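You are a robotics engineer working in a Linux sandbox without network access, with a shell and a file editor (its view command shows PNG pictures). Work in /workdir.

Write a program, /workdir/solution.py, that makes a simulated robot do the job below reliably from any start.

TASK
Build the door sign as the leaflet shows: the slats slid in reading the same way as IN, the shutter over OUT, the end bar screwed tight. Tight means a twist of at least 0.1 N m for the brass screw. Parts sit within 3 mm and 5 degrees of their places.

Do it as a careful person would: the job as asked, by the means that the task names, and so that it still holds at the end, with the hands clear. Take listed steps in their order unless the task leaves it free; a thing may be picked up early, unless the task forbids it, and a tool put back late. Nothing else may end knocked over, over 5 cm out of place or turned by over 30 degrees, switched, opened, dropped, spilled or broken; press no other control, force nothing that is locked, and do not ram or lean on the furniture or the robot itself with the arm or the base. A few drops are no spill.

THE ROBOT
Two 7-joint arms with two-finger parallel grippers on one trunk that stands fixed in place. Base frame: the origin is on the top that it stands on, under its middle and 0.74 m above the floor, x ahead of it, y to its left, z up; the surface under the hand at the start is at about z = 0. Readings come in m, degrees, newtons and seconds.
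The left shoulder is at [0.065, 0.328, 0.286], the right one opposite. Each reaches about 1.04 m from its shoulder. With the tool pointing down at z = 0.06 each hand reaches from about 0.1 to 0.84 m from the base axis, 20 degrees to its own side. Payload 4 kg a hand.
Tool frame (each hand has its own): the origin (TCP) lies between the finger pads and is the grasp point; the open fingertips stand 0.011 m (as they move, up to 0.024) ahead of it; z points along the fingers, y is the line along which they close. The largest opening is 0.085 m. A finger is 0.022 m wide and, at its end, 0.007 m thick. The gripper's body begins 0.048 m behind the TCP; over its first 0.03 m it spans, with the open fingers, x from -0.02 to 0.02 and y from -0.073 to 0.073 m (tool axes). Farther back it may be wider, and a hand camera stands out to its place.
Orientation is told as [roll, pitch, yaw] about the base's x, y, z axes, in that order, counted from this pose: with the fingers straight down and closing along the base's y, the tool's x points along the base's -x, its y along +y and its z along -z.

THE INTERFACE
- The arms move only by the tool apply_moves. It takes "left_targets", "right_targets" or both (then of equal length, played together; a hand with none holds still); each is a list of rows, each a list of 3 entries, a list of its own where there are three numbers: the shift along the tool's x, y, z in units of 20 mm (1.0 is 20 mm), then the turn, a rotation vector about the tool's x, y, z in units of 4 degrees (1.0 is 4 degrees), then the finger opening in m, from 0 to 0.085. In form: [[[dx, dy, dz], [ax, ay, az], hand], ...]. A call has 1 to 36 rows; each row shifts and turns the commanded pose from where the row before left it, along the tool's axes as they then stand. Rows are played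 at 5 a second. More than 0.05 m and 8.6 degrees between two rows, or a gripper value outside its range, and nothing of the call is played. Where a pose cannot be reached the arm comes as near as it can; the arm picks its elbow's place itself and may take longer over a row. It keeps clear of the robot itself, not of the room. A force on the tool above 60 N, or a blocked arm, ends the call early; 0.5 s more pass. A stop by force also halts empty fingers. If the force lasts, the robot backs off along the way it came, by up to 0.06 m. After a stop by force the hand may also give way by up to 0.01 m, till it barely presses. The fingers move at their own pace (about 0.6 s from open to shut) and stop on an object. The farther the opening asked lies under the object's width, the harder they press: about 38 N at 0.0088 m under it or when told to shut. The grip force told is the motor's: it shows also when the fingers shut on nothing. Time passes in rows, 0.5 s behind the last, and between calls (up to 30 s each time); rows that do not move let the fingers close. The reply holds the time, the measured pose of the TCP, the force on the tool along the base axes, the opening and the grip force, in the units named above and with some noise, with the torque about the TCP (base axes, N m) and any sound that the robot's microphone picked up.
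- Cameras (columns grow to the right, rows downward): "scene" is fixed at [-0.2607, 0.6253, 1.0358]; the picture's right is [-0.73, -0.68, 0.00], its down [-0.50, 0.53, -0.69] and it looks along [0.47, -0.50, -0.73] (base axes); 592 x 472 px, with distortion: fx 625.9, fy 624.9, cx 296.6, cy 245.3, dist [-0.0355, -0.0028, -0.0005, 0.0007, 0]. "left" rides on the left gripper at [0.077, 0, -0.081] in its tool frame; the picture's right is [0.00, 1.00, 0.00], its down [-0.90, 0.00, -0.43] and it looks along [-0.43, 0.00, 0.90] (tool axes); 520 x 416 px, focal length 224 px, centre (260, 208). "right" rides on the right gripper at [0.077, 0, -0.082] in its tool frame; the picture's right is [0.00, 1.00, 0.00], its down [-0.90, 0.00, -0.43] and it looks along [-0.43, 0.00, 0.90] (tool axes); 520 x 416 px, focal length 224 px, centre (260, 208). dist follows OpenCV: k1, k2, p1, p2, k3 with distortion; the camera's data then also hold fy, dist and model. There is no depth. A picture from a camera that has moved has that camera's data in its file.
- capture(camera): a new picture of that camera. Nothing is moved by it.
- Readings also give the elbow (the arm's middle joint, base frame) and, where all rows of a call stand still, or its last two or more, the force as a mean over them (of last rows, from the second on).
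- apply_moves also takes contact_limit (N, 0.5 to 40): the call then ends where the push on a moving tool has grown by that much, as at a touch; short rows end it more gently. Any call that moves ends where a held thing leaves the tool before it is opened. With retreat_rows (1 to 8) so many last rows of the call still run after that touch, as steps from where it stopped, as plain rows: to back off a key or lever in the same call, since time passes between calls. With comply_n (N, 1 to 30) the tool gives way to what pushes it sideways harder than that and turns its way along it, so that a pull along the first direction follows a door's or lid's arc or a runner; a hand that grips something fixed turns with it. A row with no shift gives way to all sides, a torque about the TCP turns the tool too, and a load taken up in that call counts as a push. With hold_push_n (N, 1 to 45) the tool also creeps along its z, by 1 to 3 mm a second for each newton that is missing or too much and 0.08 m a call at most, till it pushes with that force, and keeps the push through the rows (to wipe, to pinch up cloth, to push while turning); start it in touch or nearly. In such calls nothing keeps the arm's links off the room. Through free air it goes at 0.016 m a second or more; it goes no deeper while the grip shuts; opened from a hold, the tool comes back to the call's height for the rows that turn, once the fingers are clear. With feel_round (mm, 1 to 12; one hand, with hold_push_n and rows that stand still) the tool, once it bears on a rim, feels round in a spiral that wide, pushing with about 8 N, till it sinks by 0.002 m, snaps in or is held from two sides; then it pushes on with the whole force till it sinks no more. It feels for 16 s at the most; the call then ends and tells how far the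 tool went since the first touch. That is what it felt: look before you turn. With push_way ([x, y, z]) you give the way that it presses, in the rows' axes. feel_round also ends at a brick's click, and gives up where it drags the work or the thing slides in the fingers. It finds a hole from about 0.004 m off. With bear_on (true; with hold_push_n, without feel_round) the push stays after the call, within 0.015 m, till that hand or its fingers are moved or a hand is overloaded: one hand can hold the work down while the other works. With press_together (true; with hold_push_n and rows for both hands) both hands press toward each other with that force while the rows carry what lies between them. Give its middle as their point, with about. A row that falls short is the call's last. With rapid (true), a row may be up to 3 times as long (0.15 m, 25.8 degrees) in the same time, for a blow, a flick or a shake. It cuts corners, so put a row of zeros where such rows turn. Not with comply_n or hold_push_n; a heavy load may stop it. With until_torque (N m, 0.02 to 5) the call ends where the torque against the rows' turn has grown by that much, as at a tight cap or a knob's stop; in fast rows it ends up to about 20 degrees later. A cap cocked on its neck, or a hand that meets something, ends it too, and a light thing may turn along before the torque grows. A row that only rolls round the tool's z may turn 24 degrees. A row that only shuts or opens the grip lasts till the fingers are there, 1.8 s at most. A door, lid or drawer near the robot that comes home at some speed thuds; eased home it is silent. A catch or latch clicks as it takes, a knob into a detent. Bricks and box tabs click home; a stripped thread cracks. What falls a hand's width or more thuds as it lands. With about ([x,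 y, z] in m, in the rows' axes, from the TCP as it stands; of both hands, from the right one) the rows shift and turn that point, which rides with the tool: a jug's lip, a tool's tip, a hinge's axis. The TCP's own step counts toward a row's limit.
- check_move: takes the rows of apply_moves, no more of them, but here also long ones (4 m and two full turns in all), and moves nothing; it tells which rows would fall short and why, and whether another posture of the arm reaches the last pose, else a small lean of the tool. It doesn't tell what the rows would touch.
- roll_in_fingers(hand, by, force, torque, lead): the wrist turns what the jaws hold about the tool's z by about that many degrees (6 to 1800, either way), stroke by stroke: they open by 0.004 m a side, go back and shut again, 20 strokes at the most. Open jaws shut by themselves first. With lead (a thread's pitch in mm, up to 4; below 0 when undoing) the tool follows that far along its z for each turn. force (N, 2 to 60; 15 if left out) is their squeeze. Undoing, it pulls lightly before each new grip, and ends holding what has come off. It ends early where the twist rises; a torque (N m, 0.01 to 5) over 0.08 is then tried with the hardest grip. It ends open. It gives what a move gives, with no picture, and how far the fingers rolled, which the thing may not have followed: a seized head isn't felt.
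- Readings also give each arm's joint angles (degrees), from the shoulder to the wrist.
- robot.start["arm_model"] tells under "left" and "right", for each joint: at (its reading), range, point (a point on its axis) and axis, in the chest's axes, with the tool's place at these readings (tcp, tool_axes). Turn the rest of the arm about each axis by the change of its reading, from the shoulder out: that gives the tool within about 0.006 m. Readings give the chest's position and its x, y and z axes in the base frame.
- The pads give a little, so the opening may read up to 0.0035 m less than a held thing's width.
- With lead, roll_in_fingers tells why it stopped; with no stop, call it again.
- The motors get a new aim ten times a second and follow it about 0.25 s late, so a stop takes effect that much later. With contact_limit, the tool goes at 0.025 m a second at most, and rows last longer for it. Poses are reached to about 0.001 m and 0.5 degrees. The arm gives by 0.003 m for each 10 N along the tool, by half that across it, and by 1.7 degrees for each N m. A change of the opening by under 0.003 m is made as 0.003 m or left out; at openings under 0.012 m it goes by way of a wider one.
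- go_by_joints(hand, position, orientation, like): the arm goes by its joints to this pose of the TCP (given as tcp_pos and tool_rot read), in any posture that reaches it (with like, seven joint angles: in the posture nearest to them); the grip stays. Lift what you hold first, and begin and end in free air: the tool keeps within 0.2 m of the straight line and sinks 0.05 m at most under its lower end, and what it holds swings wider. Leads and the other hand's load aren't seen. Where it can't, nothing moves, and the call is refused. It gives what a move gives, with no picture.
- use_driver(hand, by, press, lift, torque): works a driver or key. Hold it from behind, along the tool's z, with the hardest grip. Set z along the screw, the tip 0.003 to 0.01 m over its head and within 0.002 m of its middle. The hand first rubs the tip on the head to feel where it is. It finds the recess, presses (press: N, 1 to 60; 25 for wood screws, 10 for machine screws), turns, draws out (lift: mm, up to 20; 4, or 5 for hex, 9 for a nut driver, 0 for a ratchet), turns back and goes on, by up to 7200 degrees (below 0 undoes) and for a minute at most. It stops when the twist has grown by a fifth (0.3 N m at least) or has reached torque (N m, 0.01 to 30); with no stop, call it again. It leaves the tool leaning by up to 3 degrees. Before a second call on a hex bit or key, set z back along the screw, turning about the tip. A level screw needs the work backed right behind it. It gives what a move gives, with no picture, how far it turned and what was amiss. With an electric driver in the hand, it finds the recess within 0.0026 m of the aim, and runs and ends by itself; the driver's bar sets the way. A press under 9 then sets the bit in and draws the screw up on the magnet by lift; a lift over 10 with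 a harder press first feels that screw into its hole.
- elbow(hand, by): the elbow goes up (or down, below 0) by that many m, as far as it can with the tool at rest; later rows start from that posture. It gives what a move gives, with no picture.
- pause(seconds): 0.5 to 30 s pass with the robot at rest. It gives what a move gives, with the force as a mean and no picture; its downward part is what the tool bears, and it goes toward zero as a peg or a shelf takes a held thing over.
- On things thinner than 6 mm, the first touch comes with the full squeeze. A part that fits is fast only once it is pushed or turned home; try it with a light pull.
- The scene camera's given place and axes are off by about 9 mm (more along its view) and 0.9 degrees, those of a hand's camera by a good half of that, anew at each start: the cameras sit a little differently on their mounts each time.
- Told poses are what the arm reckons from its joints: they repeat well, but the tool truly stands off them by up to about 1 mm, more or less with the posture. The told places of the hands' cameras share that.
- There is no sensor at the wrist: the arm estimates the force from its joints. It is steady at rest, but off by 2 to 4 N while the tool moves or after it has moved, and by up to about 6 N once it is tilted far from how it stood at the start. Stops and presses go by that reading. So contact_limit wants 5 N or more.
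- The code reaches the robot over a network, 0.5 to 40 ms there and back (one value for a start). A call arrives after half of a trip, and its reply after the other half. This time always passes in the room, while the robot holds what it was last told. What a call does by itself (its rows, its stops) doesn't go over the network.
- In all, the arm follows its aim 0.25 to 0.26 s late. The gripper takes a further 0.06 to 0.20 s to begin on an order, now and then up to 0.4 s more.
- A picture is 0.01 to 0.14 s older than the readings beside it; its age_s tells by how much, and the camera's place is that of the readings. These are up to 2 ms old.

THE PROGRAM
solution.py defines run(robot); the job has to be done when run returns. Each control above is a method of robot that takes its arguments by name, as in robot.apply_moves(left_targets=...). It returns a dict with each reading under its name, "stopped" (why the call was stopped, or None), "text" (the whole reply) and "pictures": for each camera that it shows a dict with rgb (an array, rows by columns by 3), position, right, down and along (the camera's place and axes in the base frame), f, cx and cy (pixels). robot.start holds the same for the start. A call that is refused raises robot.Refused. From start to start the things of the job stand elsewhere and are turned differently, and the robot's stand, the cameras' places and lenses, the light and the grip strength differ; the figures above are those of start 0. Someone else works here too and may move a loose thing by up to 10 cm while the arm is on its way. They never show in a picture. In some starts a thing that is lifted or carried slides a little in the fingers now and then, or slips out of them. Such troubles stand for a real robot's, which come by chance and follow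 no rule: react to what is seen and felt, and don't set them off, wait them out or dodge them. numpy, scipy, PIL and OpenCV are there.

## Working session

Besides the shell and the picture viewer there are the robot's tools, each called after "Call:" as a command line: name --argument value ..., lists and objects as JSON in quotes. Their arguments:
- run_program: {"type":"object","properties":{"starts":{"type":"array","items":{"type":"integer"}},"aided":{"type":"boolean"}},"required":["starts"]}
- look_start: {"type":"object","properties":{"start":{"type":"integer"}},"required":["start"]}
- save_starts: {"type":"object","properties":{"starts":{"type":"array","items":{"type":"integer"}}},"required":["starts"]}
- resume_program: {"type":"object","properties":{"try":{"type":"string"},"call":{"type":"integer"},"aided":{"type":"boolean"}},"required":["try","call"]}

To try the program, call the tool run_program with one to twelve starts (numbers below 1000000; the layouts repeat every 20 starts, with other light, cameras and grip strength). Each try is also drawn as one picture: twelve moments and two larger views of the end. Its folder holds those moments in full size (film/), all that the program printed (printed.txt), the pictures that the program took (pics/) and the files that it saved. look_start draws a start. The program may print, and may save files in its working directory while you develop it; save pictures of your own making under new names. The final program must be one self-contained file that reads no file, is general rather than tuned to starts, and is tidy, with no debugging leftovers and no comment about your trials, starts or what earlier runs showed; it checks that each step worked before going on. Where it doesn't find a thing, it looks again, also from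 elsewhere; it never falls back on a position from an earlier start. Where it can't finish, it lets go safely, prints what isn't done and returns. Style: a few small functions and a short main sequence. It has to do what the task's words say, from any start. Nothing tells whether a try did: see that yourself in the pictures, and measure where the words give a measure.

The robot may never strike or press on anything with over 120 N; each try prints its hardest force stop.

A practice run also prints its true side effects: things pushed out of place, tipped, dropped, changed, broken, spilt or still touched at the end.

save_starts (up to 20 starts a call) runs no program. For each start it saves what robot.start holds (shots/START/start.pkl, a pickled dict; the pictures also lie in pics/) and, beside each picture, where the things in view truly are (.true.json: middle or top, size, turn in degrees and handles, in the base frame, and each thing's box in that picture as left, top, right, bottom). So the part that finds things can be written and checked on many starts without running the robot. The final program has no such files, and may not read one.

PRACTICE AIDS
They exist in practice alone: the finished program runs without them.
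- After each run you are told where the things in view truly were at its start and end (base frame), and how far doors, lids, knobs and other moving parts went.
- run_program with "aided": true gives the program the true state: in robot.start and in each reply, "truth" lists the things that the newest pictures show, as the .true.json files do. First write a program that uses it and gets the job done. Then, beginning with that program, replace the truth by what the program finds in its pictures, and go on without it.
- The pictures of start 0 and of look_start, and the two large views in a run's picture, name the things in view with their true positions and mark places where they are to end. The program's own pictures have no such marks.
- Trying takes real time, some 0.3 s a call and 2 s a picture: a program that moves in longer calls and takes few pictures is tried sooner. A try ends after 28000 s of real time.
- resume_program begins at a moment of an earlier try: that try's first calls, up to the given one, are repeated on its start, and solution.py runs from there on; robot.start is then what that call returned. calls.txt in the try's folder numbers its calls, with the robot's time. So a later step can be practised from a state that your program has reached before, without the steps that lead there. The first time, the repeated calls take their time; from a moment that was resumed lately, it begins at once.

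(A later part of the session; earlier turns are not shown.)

```bash
cd /workdir; cat dev/p3_bench.py; cat dev/p4_hands.py
```

```text
# Balls (x, y, z, radius) in the tool's frame that stand for the camera, the knuckles, the body and the wrist.
HAND_SHAPE = np.array([(0.077, 0.03, -0.085, 0.025), (0.077, -0.03, -0.085, 0.025), (0, 0.025, -0.02, 0.016), (0, -0.025, -0.02, 0.016),
                       (0, 0.04, -0.055, 0.025), (0, -0.04, -0.055, 0.025), (0, 0, -0.11, 0.045), (0, 0, -0.2, 0.045), (0, 0, -0.31, 0.06)])
LANE = np.array([(x, y, 0) for x in np.arange(0.125, 0.24, 0.018) for y in np.arange(-0.02, 0.06, 0.018)])


class Bench:
    """Where the bench is free, and where something low or tall stands on it."""

    STEP = 0.004

    def __init__(self, views, things, arms):
        self.things, self.pillars = things, np.array([arm.base for arm in arms])
        self.middle, ticks = things[0].pose[:2, 3], np.arange(-0.7, 0.7, self.STEP)
        taken, odd = (chart(views, colour, frame(*self.middle, 0.008), ticks, ticks) < 0.65 for colour in ("bench", "plain"))
        taken, odd = taken.astype(np.uint8), odd.astype(np.uint8)
        for thing in things:
            for layer in (taken, odd) if thing.pose is not None else ():
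                fill(layer, self.cells(moved(thing.pose, thing.box(0.012))), 0)
        tall = cv2.morphologyEx(odd, cv2.MORPH_OPEN, cv2.getStructuringElement(cv2.MORPH_ELLIPSE, (17, 17)))
        _, labels, stats, _ = cv2.connectedComponentsWithStats(taken | tall)
        taken = (taken | tall) * (stats[labels, cv2.CC_STAT_AREA] > 16)
        self.low, self.tall = ((cv2.distanceTransform(1 - layer, cv2.DIST_L2, 5) - cv2.distanceTransform(layer, cv2.DIST_L2, 5)) * self.STEP
                               for layer in (taken, tall))

    def cells(self, points):
        return (points[..., :2] - self.middle + 0.7) / self.STEP

    def room(self, points, *ignored):
        """How far rows of points are from anything on the bench."""
        gaps = [thing.distance(points) for thing in self.things if thing.pose is not None and not thing.fitted and thing not in ignored]
        return np.min(gaps + [sample(self.low, self.cells(points))], 0)

    def headroom(self, points):
        """How far rows of points are from tall things, which lean away from the board, and from the robot's pillars."""
        out = points[..., :2] - self.middle
        under = points[..., :2] - 0.15 * points[..., 2:] * out / np.maximum(np.linalg.norm(out, axis=-1, keepdims=True), 0.1)
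        pillars = np.linalg.norm(points[..., None, :2] - self.pillars, axis=-1).min(-1) - 0.05
        post = np.linalg.norm(points[..., :2], axis=-1) - np.interp(points[..., 2], (0.07, 0.13), (0.05, 0.03))
        return np.min([sample(self.tall, self.cells(under)) + 0.18 * points[..., 2], pillars, post], 0)

    def effort(self, arm, tool, thing):
        """How awkward it is to hold the thing with the tool at this pose: below 1 it is easy."""
        strain = arm.strain(tool, frame(z=0.06) @ tool)
        if np.isinf(strain):
            return strain
        tips = [(x, side * (thing.width / 2 + 0.009), 0.016, 0.005) for x in (-0.006, 0.006) for side in (1, -1)]
        balls = np.vstack([HAND_SHAPE, tips])
        points = moved(tool, balls[None, :, :3])
        low = np.where(points[..., 2] - balls[:, 3] < 0.02, self.room(points, thing), 1)
        gap = (np.minimum(self.headroom(points), low) - balls[:, 3]).min()
        return strain + 100 * max(0.0, 0.008 - gap) + 500 * max(0.0, -gap)

    def route(self, arm, goal):
        """The bow of a sweep that keeps off tall things and takes a load over few others; also whether those are high."""
        start, end, board, bar, options = arm.polar(arm.aim), arm.polar(goal), self.things[0], self.things[4], []
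        shallow = [thing for thing in self.things if thing.pose is not None and thing.high[2] < 0.017 and not thing.raised]
        for out, aside, early in product((0, -0.05, 0.05, -0.1, 0.1, -0.16, 0.16), (0, -8, 8, -16, 16, -28, 28), (0, -0.25, 0.25)):
            bow = np.array([out, aside, 0, early * (end - start)[3], 0])
            poses = arm.sweep(goal, 0.04, bow)
            tight = np.maximum(0.015 + HAND_SHAPE[:, 3] - self.headroom(moved(poses, HAND_SHAPE[:, :3])), 0).max(1)
            cost, high = 100 * tight.sum() + 200 * sum(arm.strain(pose) > 2 for pose in poses[::2]), False
            if arm.load:
                rim = moved(poses @ arm.held, arm.load.rim())
                tracks = (board.distance(rim) < 0.008) & (moved(np.linalg.inv(board.pose), rim)[..., 0] < (0.083 if bar.fitted else 0.064))
                high = (tracks | (self.room(rim, arm.load, board, *shallow) < 0.005)).any()
                over = tracks.any(1).sum() * 2 + (self.room(rim, arm.load, board) < 0.008).any(1).sum() + (board.distance(rim) < 0).any(1).sum()
                cost += 2 * over + 5 * high + 500 * np.maximum(0.01 - self.headroom(rim), 0).max(1).sum()
            if cost == 0 and not options:
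                return bow, high
            options.append((cost + len(poses) + 10 * abs(out) + abs(aside) / 20 + abs(early), bow, high))
        return min(options, key=lambda option: option[0])[1:]

    def spots(self, thing):
        """Poses in front of the robot where the thing could lie, with room round it and a clear way to the board, nearest first."""
        board, ticks = self.things[0], np.arange(-0.39, 0.4, 0.03)
        poses = np.array([frame(*board.pose[:2, 3] + (x, y), 0, yaw) for x in ticks for y in ticks for yaw in range(0, 360, 30)])
        room, ends = self.room(moved(poses, thing.rim()), thing).min(1), moved(poses, [thing.low * [1, 0, 0], thing.high * [1, 0, 0]])
        way = self.headroom(np.hstack(np.linspace(ends, board.pose[:3, 3], 14))).min(1)
        lane = np.linalg.norm(poses[:, None, :2, 3] - moved(board.pose, LANE)[:, :2], axis=-1).min(1) * (1 if thing.top > 0.012 else np.inf)
        rank = np.linalg.norm(poses[:, :2, 3] - thing.pose[:2, 3], axis=1) - 5 * np.minimum(room, 0.05) - 3 * np.minimum(lane, 0.08)
        rank -= 0.02 * poses[:, :2, 0] @ thing.pose[:2, 0]
        return [poses[i] for i in np.argsort(rank) if room[i] > 0.02 and way[i] > 0.04 and poses[i, 0, 3] > 0.12]

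    def board_moves(self, arms):
        """Shifts and turns of the board, the best first, after which slats can be slid in and an arm reaches everything."""
        board, ticks = self.things[0], np.arange(-0.24, 0.25, 0.02)
        moves = np.array([(x, y, 0, turn) for x in ticks for y in ticks for turn in range(-180, 180, 15)])
        cost = np.hypot(np.linalg.norm(moves[:, :2], axis=1), moves[:, 3] / 600)
        cost += 0.05 * (cost > 0.001)
        allowed = np.minimum(self.room(moved(board.pose, board.rim()[None]), board), 0.012)
        for share in np.linspace(0.1, 1, 10):
            poses = board.pose @ np.array([frame(*move * share) for move in moves])
            cost += 20 * np.maximum(allowed - self.room(moved(poses, board.rim()), board), 0).max(1)
        flat = [thing for thing in self.things if thing.high[2] < 0.013]
        cost += 100 * np.maximum(0.01 - self.room(moved(poses, LANE), board, *flat).min(1), 0)
        work = moved(poses, [(x, y, 0.1) for x, y in ((-0.01, -TRACK), (HOLE, 0), (0.15, TRACK), (0.21, 0), (0.21, TRACK))])
        cost += 20 * np.maximum(0.1 - self.headroom(work).min(1), 0)
        reach = []
        for arm in arms:
            out = work[..., :2] - arm.base
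            radii = np.linalg.norm(out, axis=-1)
            facing_base = (out * poses[:, None, :2, 0]).sum(-1) / radii
            reach.append(20 * np.maximum(abs(radii - 0.475) - 0.213, 0).max(1) + np.maximum(facing_base[:, 2:] - 0.8, 0).max(1))
        cost += np.min(reach, 0)
        return moves[np.argsort(cost)], np.sort(cost)


class Hands:
    """Finding, picking up, carrying and putting down the things of the job."""

    SURVEY = 0.33

    def __init__(self, robot):
        self.robot, self.things = robot, things()
        self.board = self.things[0]
        self.arms = [Arm(robot, "left"), Arm(robot, "right")]
        self.bench = None

    def look(self, arm):
        return View(arm, self.robot.capture(camera=arm.side)["pictures"][arm.side])

    def reach(self, arm, goal, opening=0.085):
        """Takes the empty hand to the goal, the other arm out of the way."""
        for other in self.arms:
            if other is not arm:
                other.park()
        arm.unpark(goal)
        arm.rise(0.1 if arm.adrift else min(goal[2, 3], 0.1))
        arm.anchor()
        arm.opening = opening
        return arm.travel(goal, self.bench.route(arm, goal)[0]) if self.bench else arm.travel(goal)

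    def easiest(self, poses, thing=None):
        """The arm and the tool pose that are least awkward, and how awkward they are."""
        options = [(arm, pose, self.bench.effort(arm, pose, thing or self.board)) for arm in self.arms for pose in poses]
        return min(options, key=lambda option: option[2] + 1.2 * option[0].parked)

    def plausible(self, thing, pose, level):
        """Whether a thing can be there: away from the leaflet's drawings and, if raised, resting on something."""
        rim = moved(pose, thing.rim()[None])
        if self.bench is None or thing is self.board:
            return True
        return self.bench.headroom(rim).mean() > 0 and (not level or (pose[2, 3] > 0.003 and self.bench.room(rim, thing).min() < 0.005))

    def locate(self, views, thing, centre, radius, least=0.3, fallen=False):
        """Updates the thing's pose from the pictures; tells whether it was there. A fallen one may rest in any way."""
        others = [other for other in self.things if other is not thing and other.pose is not None]
        fits = [(least, None, thing.posture)]
        for posture, level in product(thing.postures, (0.0, FACE)) if fallen else [(thing.posture, 0.0)]:
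            thing.assume(posture)
            taken = [moved(other.pose, other.solids[1] if level and other is self.board else other.box(0.004))
                     for other in others if not (level and thing.text)]
            for score, rough in search(views, thing, centre, radius, level, taken)[:3]:
                for guess in rough @ np.array([frame(), *thing.doubts]):
                    if score > least and self.plausible(thing, guess, 0.0):
                        pose, share = fit(views, thing, guess, level > 0)
                        fits.append((score * share * self.plausible(thing, pose, level), pose, posture))
        _, pose, posture = max(fits, key=lambda option: option[0])
        thing.assume(posture)
        if pose is not None:
            turn = 0 if thing.pose is None else wrap(heading(thing.pose) - heading(pose))
            thing.pose = pose @ frame(yaw=round(turn / thing.symmetry) * thing.symmetry)
        return pose is not None

    def confirm(self, view, thing):
        """Refines the thing's pose where it still lies about as expected."""
        pose, share = fit([view], thing, thing.pose)
        if share > thing.least:
            thing.pose = pose
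        return share > thing.least

    def look_round(self, arm, radius, azimuth, height):
        views = []
        for twist in (0, 60, 120):
            pose = arm.at(radius, azimuth, height, twist * arm.sign)
            if self.bench is None or self.bench.effort(arm, pose, self.board) < 2 and self.reach(arm, pose):
                arm.travel(pose)
                views.append(self.look(arm))
        return views

    def survey(self):
        """Finds the board and the parts, and maps the bench."""
        for arm in self.arms:
            arm.untangle()
        views = [view for arm in self.arms for view in self.look_round(arm, *arm.polar(arm.aim)[:2], self.SURVEY)]
        spare = [(arm, azimuth * arm.sign) for azimuth in (-55, -10) for arm in self.arms]
        while not self.locate(views, self.board, np.array([0.3, 0.0]), 0.85, 0.06):
            if not spare:
                raise Unfinished("the board is not to be found")
            arm, azimuth = spare.pop(0)
            self.reach(arm, arm.at(0.3, azimuth, self.SURVEY, 0))
            views += self.look_round(arm, 0.3, azimuth, self.SURVEY)
        self.bench = Bench(views, self.things, self.arms)
        for arm in self.arms:
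            arm.park()
        self.arms = [arm for arm in self.arms if arm.polar(self.board.pose)[0] < 0.85]
        views = [view for view in views if view.arm in self.arms] + [view for arm in self.arms for view in self.calibrate(arm)]
        for thing in self.things[1:]:
            if not self.locate(views, thing, self.board.pose[:2, 3], 0.55, 0.1):
                self.find(thing)
        self.bench = Bench(views, self.things, self.arms)

    def calibrate(self, arm):
        """Learns how the camera sits on the hand from views of the board."""
        for _ in range(3):
            radius, azimuth = arm.polar(self.board.pose)[:2]
            radius, views = np.clip(radius, 0.28, 0.64), []
            for aside, height, twist in ((0.13, 0.22, 0), (0.03, 0.1, 120), (0, 0.08, 0), (-0.03, 0.1, -120), (-0.13, 0.22, 0)):
                poses = [arm.at(radius, azimuth + np.degrees(aside / radius) * arm.sign, height, t) for t in range(-120, 121, 20)]
                self.reach(arm, min(poses, key=lambda pose: self.bench.effort(arm, pose, self.board) + abs(arm.polar(pose)[3] - twist) / 100))
                views.append(self.look(arm))
            guesses = [self.board.pose for view in views if self.locate([view], self.board, self.board.pose[:2, 3], 0.15, 0.05)]
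            if len(guesses) == len(views):
                pose, share = refine(views, self.board, guesses[2], guesses=guesses)
                if share > 0.65:
                    self.board.pose = pose
                    return views
                arm.mount = np.zeros(6)
        raise Unfinished("the " + arm.side + " camera does not agree with the board")

    def find(self, thing):
        """Searches the bench from several places, beginning where the thing was last."""
        last = (self.board if thing.pose is None else thing).pose[:2, 3]
        spots = sorted((last + (x, y) for x in np.arange(-0.4, 0.5, 0.1) for y in np.arange(-0.4, 0.5, 0.1)), key=lambda s: np.linalg.norm(s - last))
        seen = []
        for spot in spots:
            if any(np.linalg.norm(spot - other) < 0.03 + 0.5 * np.linalg.norm(spot - last) for other in seen):
                continue
            arm, pose, effort = self.easiest([frame(*spot, 0.2, yaw) @ pointing() for yaw in range(0, 360, 45)], thing)
            views = self.look_round(arm, *arm.polar(pose)[:3]) if effort < 2 else []
            if views:
                seen.append(spot)
                if thing is not self.board:
                    self.follow(views)
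                if self.locate(views, thing, spot, 0.25, 0.22, thing is not self.board):
                    return
        raise Unfinished("the " + thing.name + " is not to be found")

    def approach(self, arm, thing, grip):
        """Looks at the thing from above the grip; False if it is not where it was, with its pose brought up to date."""
        expected = thing.pose
        if self.reach(arm, frame(z=0.085) @ expected @ grip, 0.06):
            view = self.look(arm)
            if not thing.raised:
                self.locate([view], thing, expected[:2, 3], 0.13)
            if self.confirm(view, thing):
                return alike(thing.pose, expected)
        self.find(thing)
        return False

    def pick(self, arm, thing, grip):
        if self.approach(arm, thing, grip) and not self.close_on(arm, thing, grip):
            arm.rise(0.1)
            if thing is self.board or thing.raised or self.bench.effort(arm, thing.pose @ grip, thing) < 1:
                self.find(thing)
            else:
                self.shove(thing)
        return arm.load is thing

    def close_on(self, arm, thing, grip):
        arm.opening = thing.width + 0.014
        arm.slide(frame(z=0.028) @ thing.pose @ grip)
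        if not (self.confirm(self.look(arm), thing) and (arm.slide(thing.pose @ grip, 0.005, contact_limit=8) or thing.raised)):
            return False
        if arm.stopped:
            arm.slide(frame(z=0.001) @ arm.aim)
        arm.grip(0.0)
        if abs(arm.width - thing.width + 0.0005) > (0.008 if thing.raised else 0.0025):
            arm.grip(thing.width + 0.014)
            return False
        arm.reference, thing.pose = self.look(arm), arm.squared(thing.pose, grip)
        self.confirm(arm.reference, thing)
        arm.load, arm.held = thing, np.linalg.inv(arm.pose) @ arm.squared(thing.pose, grip)
        thing.home = thing.pose if thing.home is None else thing.home
        return True

    def shove(self, thing):
        """Pushes a thing that is hemmed in along its length, towards where it is easier to take."""
        options = []
        for (x, yaw), y in product([(thing.low[0] - 0.015, 0), (thing.high[0] + 0.015, 180)], (0, 0.004, -0.004)):
            start = thing.pose @ frame(x, y, 0.033 + fingertip(0), yaw)
            arm, above, effort = self.easiest([start @ pointing(), start @ frame(yaw=180) @ pointing()], thing)
            effort += 300 * max(0.0, 0.012 - self.bench.room(start[None, None, :3, 3], thing).min())
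            effort += min(pushes / 2 + self.bench.effort(arm, frame(*start[:3, 0] * 0.045 * pushes) @ thing.pose @ grip, thing)
                          for pushes in (1, 2, 3, 4) for grip in thing.spare_grips)
            options.append((effort, arm, above, frame(*start[:3, 0] * 0.045)))
        effort, arm, above, push = min(options, key=lambda option: option[0])
        if effort > 10 or not self.reach(arm, above, 0.0):
            raise Unfinished("there is no good hold on the " + thing.name)
        arm.slide(frame(z=-0.03) @ above, 0.004, contact_limit=6)
        arm.slide(push @ arm.aim, 0.005, contact_limit=10)
        self.find(thing)

    def carry(self, arm, goal):
        """Takes the load gently to where the tool is over its goal; False if it was dropped or did not get there."""
        radius, *rest = arm.polar(goal)
        over, thing = arm.at(np.clip(radius, 0.25, 0.71), *rest), arm.load
        bow, high = self.bench.route(arm, arm.lifted(over, 0.03))
        height = max(0.038 if high else 0.026, arm.lowest(arm.aim), 0.01 + thing.raised * moved(thing.pose, thing.corners)[:, 2].max())
        if arm.slide(arm.lifted(arm.aim, height), 0.008):
            arm.play([arm.lifted(pose, height) for pose in [*arm.sweep(over, 0.025, bow), over]], free=True)
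        return not self.dropped(arm) and np.linalg.norm((arm.pose - over)[:2]) < 0.1 and np.linalg.norm((arm.pose - over)[:2, 3]) < 0.03

    def dropped(self, arm):
        thing = arm.load
        if arm.width > thing.width - 0.003 and "left the tool" not in str(arm.stopped):
            return False
        thing.pose = frame(*arm.pose[:2, 3], 0, heading(thing.pose))
        arm.rise(0.1)
        arm.load = None
        self.find(thing)
        return True

    def steady(self, arm, view):
        """Whether the load sits in the fingers as it did when it was gripped."""
        if arm.load.name == "screwdriver":
            return True
        if arm.load.name == "screw":
            return abs(screw_length(view) - screw_length(arm.reference)) < 0.0019
        shifted = [abs(shift) > 0.9 for shift, match in creep(arm.reference, view, arm.load, arm.held) if match > 0.8]
        return sum(shifted) < min(2, len(shifted))

    def lay(self, arm, spot):
        """Carries the load to a spot on the bench and sets it down."""
        goal = arm.tool_for(spot)
        if self.carry(arm, goal):
            if arm.slide(frame(z=0.022) @ goal, 0.02):
                arm.slide(frame(z=0.0003) @ goal, 0.005, contact_limit=6)
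            if not self.dropped(arm):
                arm.load.pose = spot
                arm.release()
                arm.rise(arm.aim[2, 3] + 0.07)

    def put_aside(self, arm):
        """Lays down what the hand still holds on the nearest free spot."""
        thing = arm.load
        for _ in range(3):
            if arm.load:
                thing.pose = footprint(arm.pose @ arm.held)
                self.lay(arm, min(self.bench.spots(thing)[:800], key=lambda spot: max(self.bench.effort(arm, arm.tool_for(spot), thing), 0.5)))
        if arm.load:
            raise Unfinished("the " + thing.name + " cannot be laid down")

    def plan(self, thing, pose, ends):
        """The least awkward way to take the thing from the pose to one of the ends: effort, arm, grip, goal."""
        takes = {arm: [(self.bench.effort(arm, pose @ grip, thing), arm.polar(pose @ grip)[3], grip) for grip in thing.grips] for arm in self.arms}
        options = [(take + effort + abs(twist - last_twist) / 1000 + 0.2 * arm.parked, arm, grip, goal)
                   for effort, arm, last_twist, goal in ends for take, twist, grip in takes[arm]]
        return min(options, key=lambda option: option[0])

    def shift(self, thing, spots, onward=lambda spot: 0.0):
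        """The least awkward way to lay the thing on one of the spots and to go on from there: effort, arm, grip, spot."""
        takes = [(self.bench.effort(arm, thing.pose @ grip, thing) + 0.2 * arm.parked + 5 * abs(grip[0, 3]), arm, grip)
                 for arm in self.arms for grip in thing.spare_grips]
        best = (np.inf, None, None, None)
        for spot in spots:
            rest = onward(spot)
            for take, arm, grip in takes:
                if take + rest < best[0] - 0.3:
                    effort = take + rest + self.bench.effort(arm, spot @ grip, thing)
                    best = (effort, arm, grip, spot) if effort < best[0] - 0.3 else best
            if best[0] < 0.7 + min(take[0] for take in takes):
                break
        return best

    def take(self, thing, ways):
        """Picks the thing up so that the tool can go one of the ways, or else lays it where that is easier.

        Returns the arm, where the tool starts on that way, and where the thing then is.
        """
        ends = [(max(self.bench.effort(arm, pose, thing) for pose in way), arm, arm.polar(way[0])[3], way[0]) for arm in self.arms for way in ways]
        least = {arm: min(end[0] for end in ends if end[1] is arm) for arm in self.arms}
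        ends = [end for end in ends if end[0] <= least[end[1]] + 0.5]
        effort, arm, grip, goal = self.plan(thing, thing.pose, ends)
        effort = np.inf if thing.raised else effort
        detour = self.shift(thing, self.bench.spots(thing)[:800], lambda spot: self.plan(thing, spot, ends)[0]) if effort > 2 else (np.inf,)
        if min(effort, detour[0]) > 6:
            self.shove(thing)
        elif detour[0] + 1 < effort:
            _, arm, grip, spot = detour
            if self.pick(arm, thing, grip):
                self.lay(arm, spot)
                self.put_aside(arm)
        else:
            self.pick(arm, thing, grip)
        return arm, goal, goal @ np.linalg.inv(grip)

    def turn_over(self, slat):
        """Swings a slat that lies on its face over its end, and lets it sink onto its back."""
        over = frame(slat.low[0], 0, 0.002) @ pitch(120) @ frame(slat.low[0], 0, -slat.top) @ slat.grips[0]
        arm, goal, _ = self.take(slat, [[spot @ over] for spot in self.bench.spots(slat)[:150]])
        if arm.load and self.carry(arm, goal):
            arm.slide(goal, 0.005, contact_limit=10)
            arm.release()
            slat.pose = goal @ np.linalg.inv(over)
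            self.find(slat)
        self.put_aside(arm)

    def bring(self, thing, ways, hole_level=None):
        """Tries to bring the thing near the start of one of the tool's ways, given in the board's frame.

        Returns the arm, which is empty if that failed, and the thing's place on the board.
        """
        arm, goal, place = self.take(thing, self.board.pose @ np.array(ways))
        place = np.linalg.inv(self.board.pose) @ place
        if arm.load and self.carry(arm, self.hover(goal, thing)):
            view = self.look(arm)
            if not self.sight(view, hole_level):
                self.locate([view], self.board, self.board.pose[:2, 3], 0.13, 0.15)
                self.put_aside(arm)
                self.inspect(HOLE, 0)
                self.clear_lane()
            elif self.steady(arm, view):
                return arm, place
        self.put_aside(arm)
        return arm, place

    def fetch(self, thing, ways, hole_level=None):
        for _ in range(24):
            if thing.face_down:
                self.turn_over(thing)
            else:
                arm, place = self.bring(thing, ways, hole_level)
                if arm.load:
                    return arm, place
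        raise Unfinished("the " + thing.name + " could not be brought to the board")

    def hover(self, goal, thing):
        """A tool pose short of the goal from which the camera sees the board past the load."""
        pose = frame(*self.board.pose[:2, 0] * 0.02) @ goal
        return footprint(pose) @ frame(-0.02) @ pointing() if thing.name == "screw" else pose

    def sight(self, view, hole_level):
        """Whether the board is about where it was; its pose is refined by its outline and, at a given level, its hole."""
        before, there = self.board.pose, self.confirm(view, self.board)
        for pose in (self.board.pose, before) if hole_level else ():
            hole = dark_spot(view, pose @ frame(HOLE, 0, hole_level))
            if hole is not None and (there or refine([view], self.board, before)[1] > 0.3):
                self.board.pose = hole @ frame(-HOLE, 0, -hole_level)
                return True
        return there

    def inspect(self, x, y):
        """Looks straight down on a point of the board and brings the board's pose up to date."""
        for _ in range(3):
            before = self.board.pose
            arm, pose, _ = self.easiest([before @ frame(x, y, 0.125, yaw) @ frame(-0.077) @ pointing() for yaw in (180, 135, 225, 90, 270, 45, 315, 0)])
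            self.reach(arm, pose)
            view = self.look(arm)
            if not self.follow([view]):
                self.find(self.board)
            if np.linalg.norm(moved(before, [x, y, 0]) - moved(self.board.pose, [x, y, 0])) < 0.02:
                return view
        raise Unfinished("the board keeps moving")

    def follow(self, views):
        """Follows the board where it has been pushed along or turned a little."""
        starts = [frame(shift) for shift in (0, -0.008, -0.016, -0.024, -0.032)] + [frame(HOLE, yaw=turn) @ frame(-HOLE) for turn in (-6, -12, -18)]
        fits = [refine(views, self.board, self.board.pose @ start) for start in starts]
        pose, share = max([(pose, share * (np.linalg.norm((pose - self.board.pose)[:2, 3]) < 0.042)) for pose, share in fits], key=lambda fit: fit[1])
        if share > 0.55:
            self.board.pose = pose
        return share > 0.55

    def feel(self, highest):
        """The height of what lies at the board's hole, felt with the shut fingers."""
        arm, pose, _ = self.easiest([self.board.pose @ frame(HOLE, 0, fingertip(0), yaw) @ pointing() for yaw in (90, -90)])
        self.reach(arm, frame(z=0.05) @ pose, 0.0)
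        arm.slide(frame(z=highest + 0.003) @ pose, 0.015)
        arm.slide(frame(z=BAR_TOP - 0.004) @ pose, 0.002, contact_limit=6)
        height = arm.pose[2, 3] - fingertip(0)
        arm.rise(0.07)
        return height

    def clear_lane(self):
        """Drags the board by its inner rails where there is no room or reach to slide the slats in."""
        board = self.board
        for _ in range(0 if any(thing.fitted for thing in self.things) else 6):
            moves, costs = self.bench.board_moves(self.arms)
            if any(cost < costs[0] + 0.06 and abs(move).max() < 1e-6 for move, cost in zip(moves, costs)):
                return
            for move in moves[:100]:
                path = [board.pose @ frame(*move * share) for share in np.linspace(0, 1, int(max(np.hypot(*move[:2]) / 0.01, abs(move[3]) / 3)) + 2)]
                options = [(max(self.bench.effort(arm, pose @ grip, board) for pose in path) + 5 * abs(grip[0, 3]), arm, grip)
                           for arm in self.arms for grip in board.grips]
                effort, arm, grip = min(options, key=lambda option: option[0])
                if effort < 2:
                    break
            else:
                return
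            if self.pick(arm, board, grip):
                arm.play([arm.tool_for(pose) for pose in path[1:] + path[-1:]])
                board.pose = footprint(arm.pose @ arm.held)
                arm.release()
                self.inspect(0, 0)
                if np.linalg.norm((board.pose - path[-1])[:2, 3]) < 0.008:
                    return

    def withdraw(self):
        """Lays down whatever is held and takes the arms clear of the work."""
        for arm in self.arms:
            try:
                self.put_aside(arm)
                arm.park()
            except (Unfinished, self.robot.Refused) as reason:
                print(f"The {arm.side} arm stays where it is: {reason}.")
```

```bash
cd /workdir; cat dev/p5_job.py; cat dev/build.sh; ls dev
```

```text
def nose_depth(board, slat, pose, track):
    """How far the slat's nose lies under the rails of the track; below 0 if it does not."""
    local = np.linalg.inv(board.pose) @ pose
    x, y, z = min(moved(local, [[slat.low[0], 0, 0], [slat.high[0], 0, 0]]), key=lambda end: end[0])
    return MOUTH - x if abs(y - track) < 0.004 and abs(z - FACE) < 0.005 and abs(local[1, 0]) < 0.1 else -1.0


def start_in_track(hands, slat, track, lift):
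    """Sets the slat's nose squarely under the rails and lets go, or else lays the slat aside again."""
    half, board = slat.high[0], hands.board
    depth = min(0.03, half / 2)
    arm, place = hands.fetch(slat, [[frame(MOUTH + 0.006 + half, track, FACE + lift) @ slat.grips[0]]])
    mouth = arm.tool_for(board.pose @ place)
    if arm.slide(frame(z=0.005) @ mouth, 0.01):
        arm.slide(mouth, 0.002)
    nose = [-half * place[0, 0], 0, 0]
    sag = moved(board.pose @ place, nose) - moved(arm.pose @ arm.held, nose)
    if arm.stopped or sag[2] < -0.0016:
        return hands.put_aside(arm)
    inward = 0.006 + depth
    for _ in range(3):
        arm.slide(frame(*sag) @ arm.tool_for(board.pose @ frame(-inward) @ place), 0.004)
        if hands.dropped(arm):
            return
        view, pose = hands.look(arm), arm.pose @ arm.held
        if not (hands.follow([view]) and hands.steady(arm, view) and nose_depth(board, slat, pose, track) > 0.009):
            arm.slide(frame(z=-0.001) @ arm.aim)
            arm.slide(frame(*board.pose[:2, 0] * (depth + 0.015)) @ arm.aim, 0.004)
            if not hands.follow([hands.look(arm)]) or nose_depth(board, slat, arm.pose @ arm.held, track) < 0.003:
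                hands.put_aside(arm)
                hands.inspect(HOLE, 0)
                return
            break
        if abs(pose[:2, 0] @ board.pose[:2, 1]) < 0.025:
            break
        inward = 0.008 + nose_depth(board, slat, pose, track)
    slat.pose = arm.pose @ arm.held
    arm.release()
    arm.rise(0.06)


def push_home(hands, slat, track, gap):
    """Pushes the slat with the shut fingers over the gap to the closed end, until the bare track begins where it should."""
    home, board = CLOSED_END + 2 * slat.high[0], hands.board
    for _ in range(3):
        arm, start, _ = hands.easiest([board.pose @ frame(home + gap + 0.019, track, FACE + 0.0035 + fingertip(0), yaw) @ pointing() for yaw in (180, 0)])
        hands.reach(arm, frame(z=0.03) @ start, 0.0)
        if arm.slide(start, 0.005, contact_limit=8):
            arm.slide(frame(*board.pose[:2, 0] * -(gap + 0.0105)) @ start, 0.007)
            arm.slide(frame(*board.pose[:2, 0] * 0.005) @ arm.aim)
        view, xs = hands.inspect(home, track), np.arange(home - 0.008, home + 0.008, 0.0005)
        plane = board.pose @ frame(0, track, FACE + 0.007)
        bare = sum(chart([view], colour, plane, xs, np.arange(-0.007, 0.0071, 0.001)).mean(0) for colour in ("wood", "green"))
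        if -0.003 < xs[(bare > 0.5).argmax()] - home < 0.0036:
            return
    raise Unfinished("the " + slat.name + " does not go home")


def slide_in(hands, slat, track):
    for lift in (0.0005, 0.0005, 0.001, 0.0, 0.001, 0.0005):
        start_in_track(hands, slat, track, lift)
        depth = nose_depth(hands.board, slat, slat.pose, track)
        if depth > 0.003:
            slat.fitted, slat.pose = True, None
            return push_home(hands, slat, track, MOUTH - depth - CLOSED_END)
    raise Unfinished("the " + slat.name + " does not enter its track")


def lift_out(hands, bar):
    """Takes a bar that lies wrongly in its pocket by its end, one finger down in the shutter's track, and lays it aside."""
    bar.pose = hands.board.pose @ frame(HOLE, 0, POCKET_FLOOR, 90)
    arm, pose, _ = hands.easiest([hands.board.pose @ frame(HOLE, -TRACK, FACE + 0.001 + fingertip(0.02), yaw) @ pointing() for yaw in (90, -90)])
    hands.reach(arm, frame(z=0.04) @ pose, 0.04)
    if not arm.slide(pose, 0.004, contact_limit=8):
        arm.slide(frame(z=0.002) @ arm.aim)
    arm.grip(0.0)
    arm.load, arm.held = bar, np.linalg.inv(arm.pose) @ bar.pose
    hands.put_aside(arm)


def roll_over(hands, arm, bar):
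    """Sets the bar down tilted past its edge, so that it comes to lie on its next side."""
    def tools(spot):
        return arm.tool_for(spot), arm.tool_for(spot @ frame(yaw=90) @ pitch(51) @ frame(-bar.width / 2, yaw=-90))

    bar.pose = footprint(arm.pose @ arm.held)
    spot = min(hands.bench.spots(bar)[:300], key=lambda spot: max(0.5, *(hands.bench.effort(arm, tool, bar) for tool in tools(spot))))
    upright, tilted = tools(spot)
    if hands.carry(arm, upright):
        arm.slide(frame(z=0.008) @ tilted, 0.02)
        arm.slide(frame(z=-0.002) @ tilted, 0.001, contact_limit=5)
        arm.grip(bar.width + 0.004)
        arm.load, bar.pose = None, spot
        arm.slide(arm.aim @ frame(z=-0.04), 0.005)
        arm.slide(frame(z=0.08) @ upright)
        hands.find(bar)
    hands.put_aside(arm)


def lower_bar(hands, bar):
    """Lowers the bar to the mouth of its pocket, the fingertips just above the slats, and lets go, or else lays it aside again."""
    arm, place = hands.bring(bar, [[frame(HOLE, 0, FACE, 90) @ grip] for grip in bar.grips], POCKET_FLOOR)
    if arm.load and dark_spot(arm.reference, arm.reference.tool @ arm.held @ frame(z=bar.top)) is None:
        roll_over(hands, arm, bar)
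    if arm.load:
        goal = arm.tool_for(hands.board.pose @ place)
        goal[2, 3] = SLAT_TOP + 0.0008 + fingertip(bar.width)
        arm.slide(frame(z=0.014) @ goal, 0.01)
        error = (goal - frame(z=-0.014) @ arm.pose)[:3, 3]
        arm.slide(frame(*error[:2] * 0.7) @ goal, 0.002, contact_limit=6)
        if not hands.dropped(arm) and np.linalg.norm((arm.pose - goal)[:2, 3]) < 0.0015 and arm.pose[2, 3] < goal[2, 3] + 0.003:
            bar.pose = arm.pose @ arm.held
            arm.release()
        hands.put_aside(arm)


def set_bar(hands, bar):
    for _ in range(30):
        local = np.linalg.inv(hands.board.pose @ frame(HOLE)) @ bar.pose
        if abs(local[0, 3]) > 0.008 or abs(local[1, 3]) > 0.02 or abs(local[0, 0]) > 0.2:
            lower_bar(hands, bar)
            continue
        hole = dark_spot(hands.inspect(HOLE, 0), hands.board.pose @ frame(HOLE, 0, BAR_TOP))
        if hole is not None and abs(hands.feel(0.04) - BAR_TOP) < 0.0015:
            bar.fitted, bar.pose = True, None
            return
        lift_out(hands, bar)
    raise Unfinished("the end bar is not in its pocket")


def stand_screw(hands, screw):
    """Drops the screw into the bar's hole, feeling for it before letting go."""
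    offsets = [(0, 0), (2, 0), (-2, 0), (0, 2), (0, -2), (2, 2), (-2, -2), (2, -2), (-2, 2), (4, 0), (-4, 0)]
    for _ in range(5):
        arm, place = hands.fetch(screw, [[frame(HOLE, 0, BAR_TOP, yaw) @ SCREW_STANDING @ SCREW_GRIP] for yaw in range(90, 271, 30)], BAR_TOP)
        rim = arm.tool_for(hands.board.pose @ place)
        arm.travel(frame(z=0.012) @ rim)
        for offset in offsets:
            aim = frame(*moved(frame(yaw=heading(rim)), [*offset, 0]) / 1000) @ rim
            arm.slide(frame(z=0.003) @ aim, 0.004)
            arm.slide(frame(z=-0.0085) @ aim, 0.002, contact_limit=6)
            entered = arm.pose[2, 3] < rim[2, 3] - 0.005
            if entered or arm.width < screw.width - 0.003:
                break
            arm.slide(frame(z=0.004) @ arm.aim)
        if entered or arm.width < screw.width - 0.003:
            arm.release()
            arm.rise(0.1)
            hands.inspect(HOLE, 0)
            if 0.029 < hands.feel(0.04) < 0.037:
                screw.fitted, screw.pose = True, None
                return
            screw.pose = hands.board.pose @ frame(HOLE)
            hands.find(screw)
        else:
            hands.put_aside(arm)
    raise Unfinished("the screw is not in its hole")


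def straddle(hands):
    """Sets the open fingers on the bar on both sides of the screw's head, clear of the slat's end; returns the arm."""
    for _ in range(3):
        arm, pose, _ = hands.easiest([hands.board.pose @ frame(HOLE + 0.006, 0, BAR_TOP + fingertip(0.02), yaw) @ pointing() for yaw in (0, 180)])
        hands.reach(arm, frame(z=0.03) @ pose, 0.02)
        if arm.slide(frame(z=0.004) @ pose, 0.005, contact_limit=8):
            arm.slide(frame(z=-0.003) @ pose, 0.001, contact_limit=5)
        if abs(arm.pose[2, 3] - pose[2, 3]) < 0.0015:
            return arm
        hands.inspect(HOLE, 0)
    raise Unfinished("the fingers do not get to the screw's head")


def roll_down(hands):
    """Rolls the screw between the fingertips, which pass just above the slats, until it resists or sinks out of their reach."""
    arm, stalls = straddle(hands), 0
    start = arm.at(*arm.polar(hands.board.pose @ frame(HOLE))[:2], arm.pose[2, 3] + 0.0021, 90)
    arm.slide(frame(z=0.004) @ arm.aim)
    for _ in range(20):
        arm.travel(frame(z=0.001) @ start)
        arm.slide(start)
        arm.note(hands.robot.roll_in_fingers(hand=arm.side, by=180, force=15, torque=0.08))
        arm.aim, arm.adrift = arm.pose, True
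        stalls += arm.reply["fingers rolled"] < 30
        if stalls == 2:
            break
    hands.inspect(HOLE, 0)


def gauge_tip(hands, arm, place):
    """Touches the bench with the screwdriver and looks at its tip, to learn how it now sits in the fingers."""
    touch = arm.tool_for(hands.board.pose @ place)
    arm.slide(frame(z=0.042) @ touch)
    arm.slide(frame(z=0.014) @ touch, 0.01)
    missed = arm.slide(frame(z=-0.008) @ touch, 0.002, contact_limit=8)
    bottom = arm.pose[2, 3]
    arm.slide(frame(z=0.01) @ arm.aim, 0.005)
    if hands.dropped(arm) or missed:
        return False
    tip = arm.pose @ arm.held @ DRIVER_LYING
    bit = dark_spot(hands.look(arm), frame(*tip[:2, 3], arm.pose[2, 3] - bottom, heading(arm.pose)) @ frame(-0.003), 0.003)
    if bit is not None:
        seen = bit @ frame(0.003)
        seen[:3, :3] = Rotation.align_vectors([(seen - arm.pose)[:3, 3]], [(tip - arm.pose)[:3, 3]])[0].as_matrix() @ tip[:3, :3]
        arm.held = np.linalg.inv(arm.pose) @ seen @ np.linalg.inv(DRIVER_LYING)
    return bit is not None


def stroke(hands, arm, axis):
    """Gives the screw a quarter turn; True once it is so tight that it takes the board along, which needs 0.2 N m."""
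    def tool(height, turn):
        return arm.tool_for(axis @ frame(0, 0, height, turn) @ DRIVER_STANDING)

    before, tight, twists = heading(hands.board.pose), False, [0.0]
    arm.slide(tool(0.037, SWING), 0.005)
    arm.slide(tool(0.024, SWING), 0.001, contact_limit=8)
    height = max((arm.pose @ arm.held @ DRIVER_LYING)[2, 3] - 0.0028, 0.0245)
    for turn in range(SWING - 8, -SWING - 1, -8):
        arm.play([tool(height, turn + 4), tool(height, turn)])
        if arm.stopped or not hands.follow([hands.look(arm)]):
            break
        twists.append(arm.reply[arm.side + "_moment"][2])
        tight = wrap(before - heading(hands.board.pose)) > 6 or np.mean(twists[-2:]) > 0.65
        if tight:
            break
    arm.play([tool(height + 0.001, turn + 3), tool(height + 0.003, turn + 5)])
    arm.slide(tool(0.042, turn + 5), 0.003)
    return tight


def drive(hands, arm, place):
    """Works the screwdriver, looking at its tip and at the screw's head before each stroke; tells whether the screw got tight."""
    for _ in range(8):
        if not gauge_tip(hands, arm, place):
            break
        axis = frame(*moved(hands.board.pose, [HOLE, 0, 0]), heading(arm.aim) - SWING)
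        arm.slide(arm.lifted(arm.aim, 0.042), 0.01)
        arm.slide(arm.tool_for(axis @ frame(0, 0, 0.042, SWING) @ frame(0, 0.015) @ DRIVER_STANDING), 0.02)
        view = hands.look(arm)
        if hands.dropped(arm) or not hands.follow([view]):
            break
        head = dark_spot(view, frame(*moved(hands.board.pose, [HOLE, 0, 0.028]), heading(axis)), 0.0052, "cold light")
        if head is None:
            break
        if stroke(hands, arm, head @ frame(z=-0.028)):
            return True
    return False


def tighten(hands, driver):
    ways = [[frame(0.14, 0.02, 0, yaw + SWING), *(frame(HOLE, 0, 0.03, yaw + turn) for turn in range(-SWING, SWING + 1, 16))]
            for yaw in range(0, 360, 15)]
    for _ in range(6):
        arm, place = hands.fetch(driver, np.array(ways) @ DRIVER_STANDING @ DRIVER_GRIP)
        tight = drive(hands, arm, place)
        if arm.load and not hands.dropped(arm):
            hands.lay(arm, driver.pose)
            hands.put_aside(arm)
        hands.inspect(HOLE, 0)
        if tight and abs(hands.feel(0.037) - 0.03) < 0.0015:
            return
    raise Unfinished("the screw does not get tight")


def put_back(hands, thing):
    for _ in range(8):
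        effort, arm, grip, home = hands.shift(thing, [thing.home])
        if effort > 6:
            break
        if alike(thing.pose, home):
            if hands.approach(arm, thing, grip):
                return
        elif hands.pick(arm, thing, grip):
            hands.lay(arm, home)
            hands.put_aside(arm)
    raise Unfinished("the " + thing.name + " is not back in its place")


def run(robot):
    hands = Hands(robot)
    _, name, hours, shutter, bar, screw, driver = hands.things
    steps = [("find the parts", hands.survey),
             ("make room at the board's mouth", hands.clear_lane),
             ("slide in the name slat", lambda: slide_in(hands, name, TRACK)),
             ("slide in the hours slat", lambda: slide_in(hands, hours, 0.0)),
             ("slide the shutter over OUT", lambda: slide_in(hands, shutter, -TRACK)),
             ("set the end bar", lambda: set_bar(hands, bar)),
             ("put in the screw", lambda: stand_screw(hands, screw)),
             ("run the screw down", lambda: roll_down(hands)),
             ("tighten the screw", lambda: tighten(hands, driver)),
             ("make sure that the shutter still covers OUT", lambda: push_home(hands, shutter, -TRACK, 0.012)),
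             ("put the screwdriver back", lambda: put_back(hands, driver))]
    try:
        while steps:
            steps[0][1]()
            steps.pop(0)
    except (Unfinished, robot.Refused) as reason:
        print(f"Stopped: {reason}. Not done:", ", ".join(what for what, _ in steps))
    hands.withdraw()
#!/bin/bash
cd /workdir; cat dev/p[0-9]_*.py > src.py; cat src.py > solution.py; for h in "$@"; do cat dev/$h.py >> solution.py; done; python -m py_compile solution.py
arm0.py
base.py
build.sh
c0.npy
col.py
collect.py
data.py
e.py
ed.py
ex1.py
ex2.py
fit1.py
fit2.py
geo.py
grid.py
ink.npy
ink.txt
lg.sh
log.py
mask.py
mk_ink.py
p1_arm.py
p2_see.py
p3_bench.py
p4_hands.py
p5_job.py
resume.json
resume.py
rv.py
st.sh
sum.sh
t_bench.py
t_cal.py
t_dim.py
t_draw.py
t_fing.py
t_fp.py
t_hole.py
t_read.py
t_screw.py
t_search.py
t_var.py
v1.npy
x1.py
x2.py
x3.py
x4.py
x_drive.py
```

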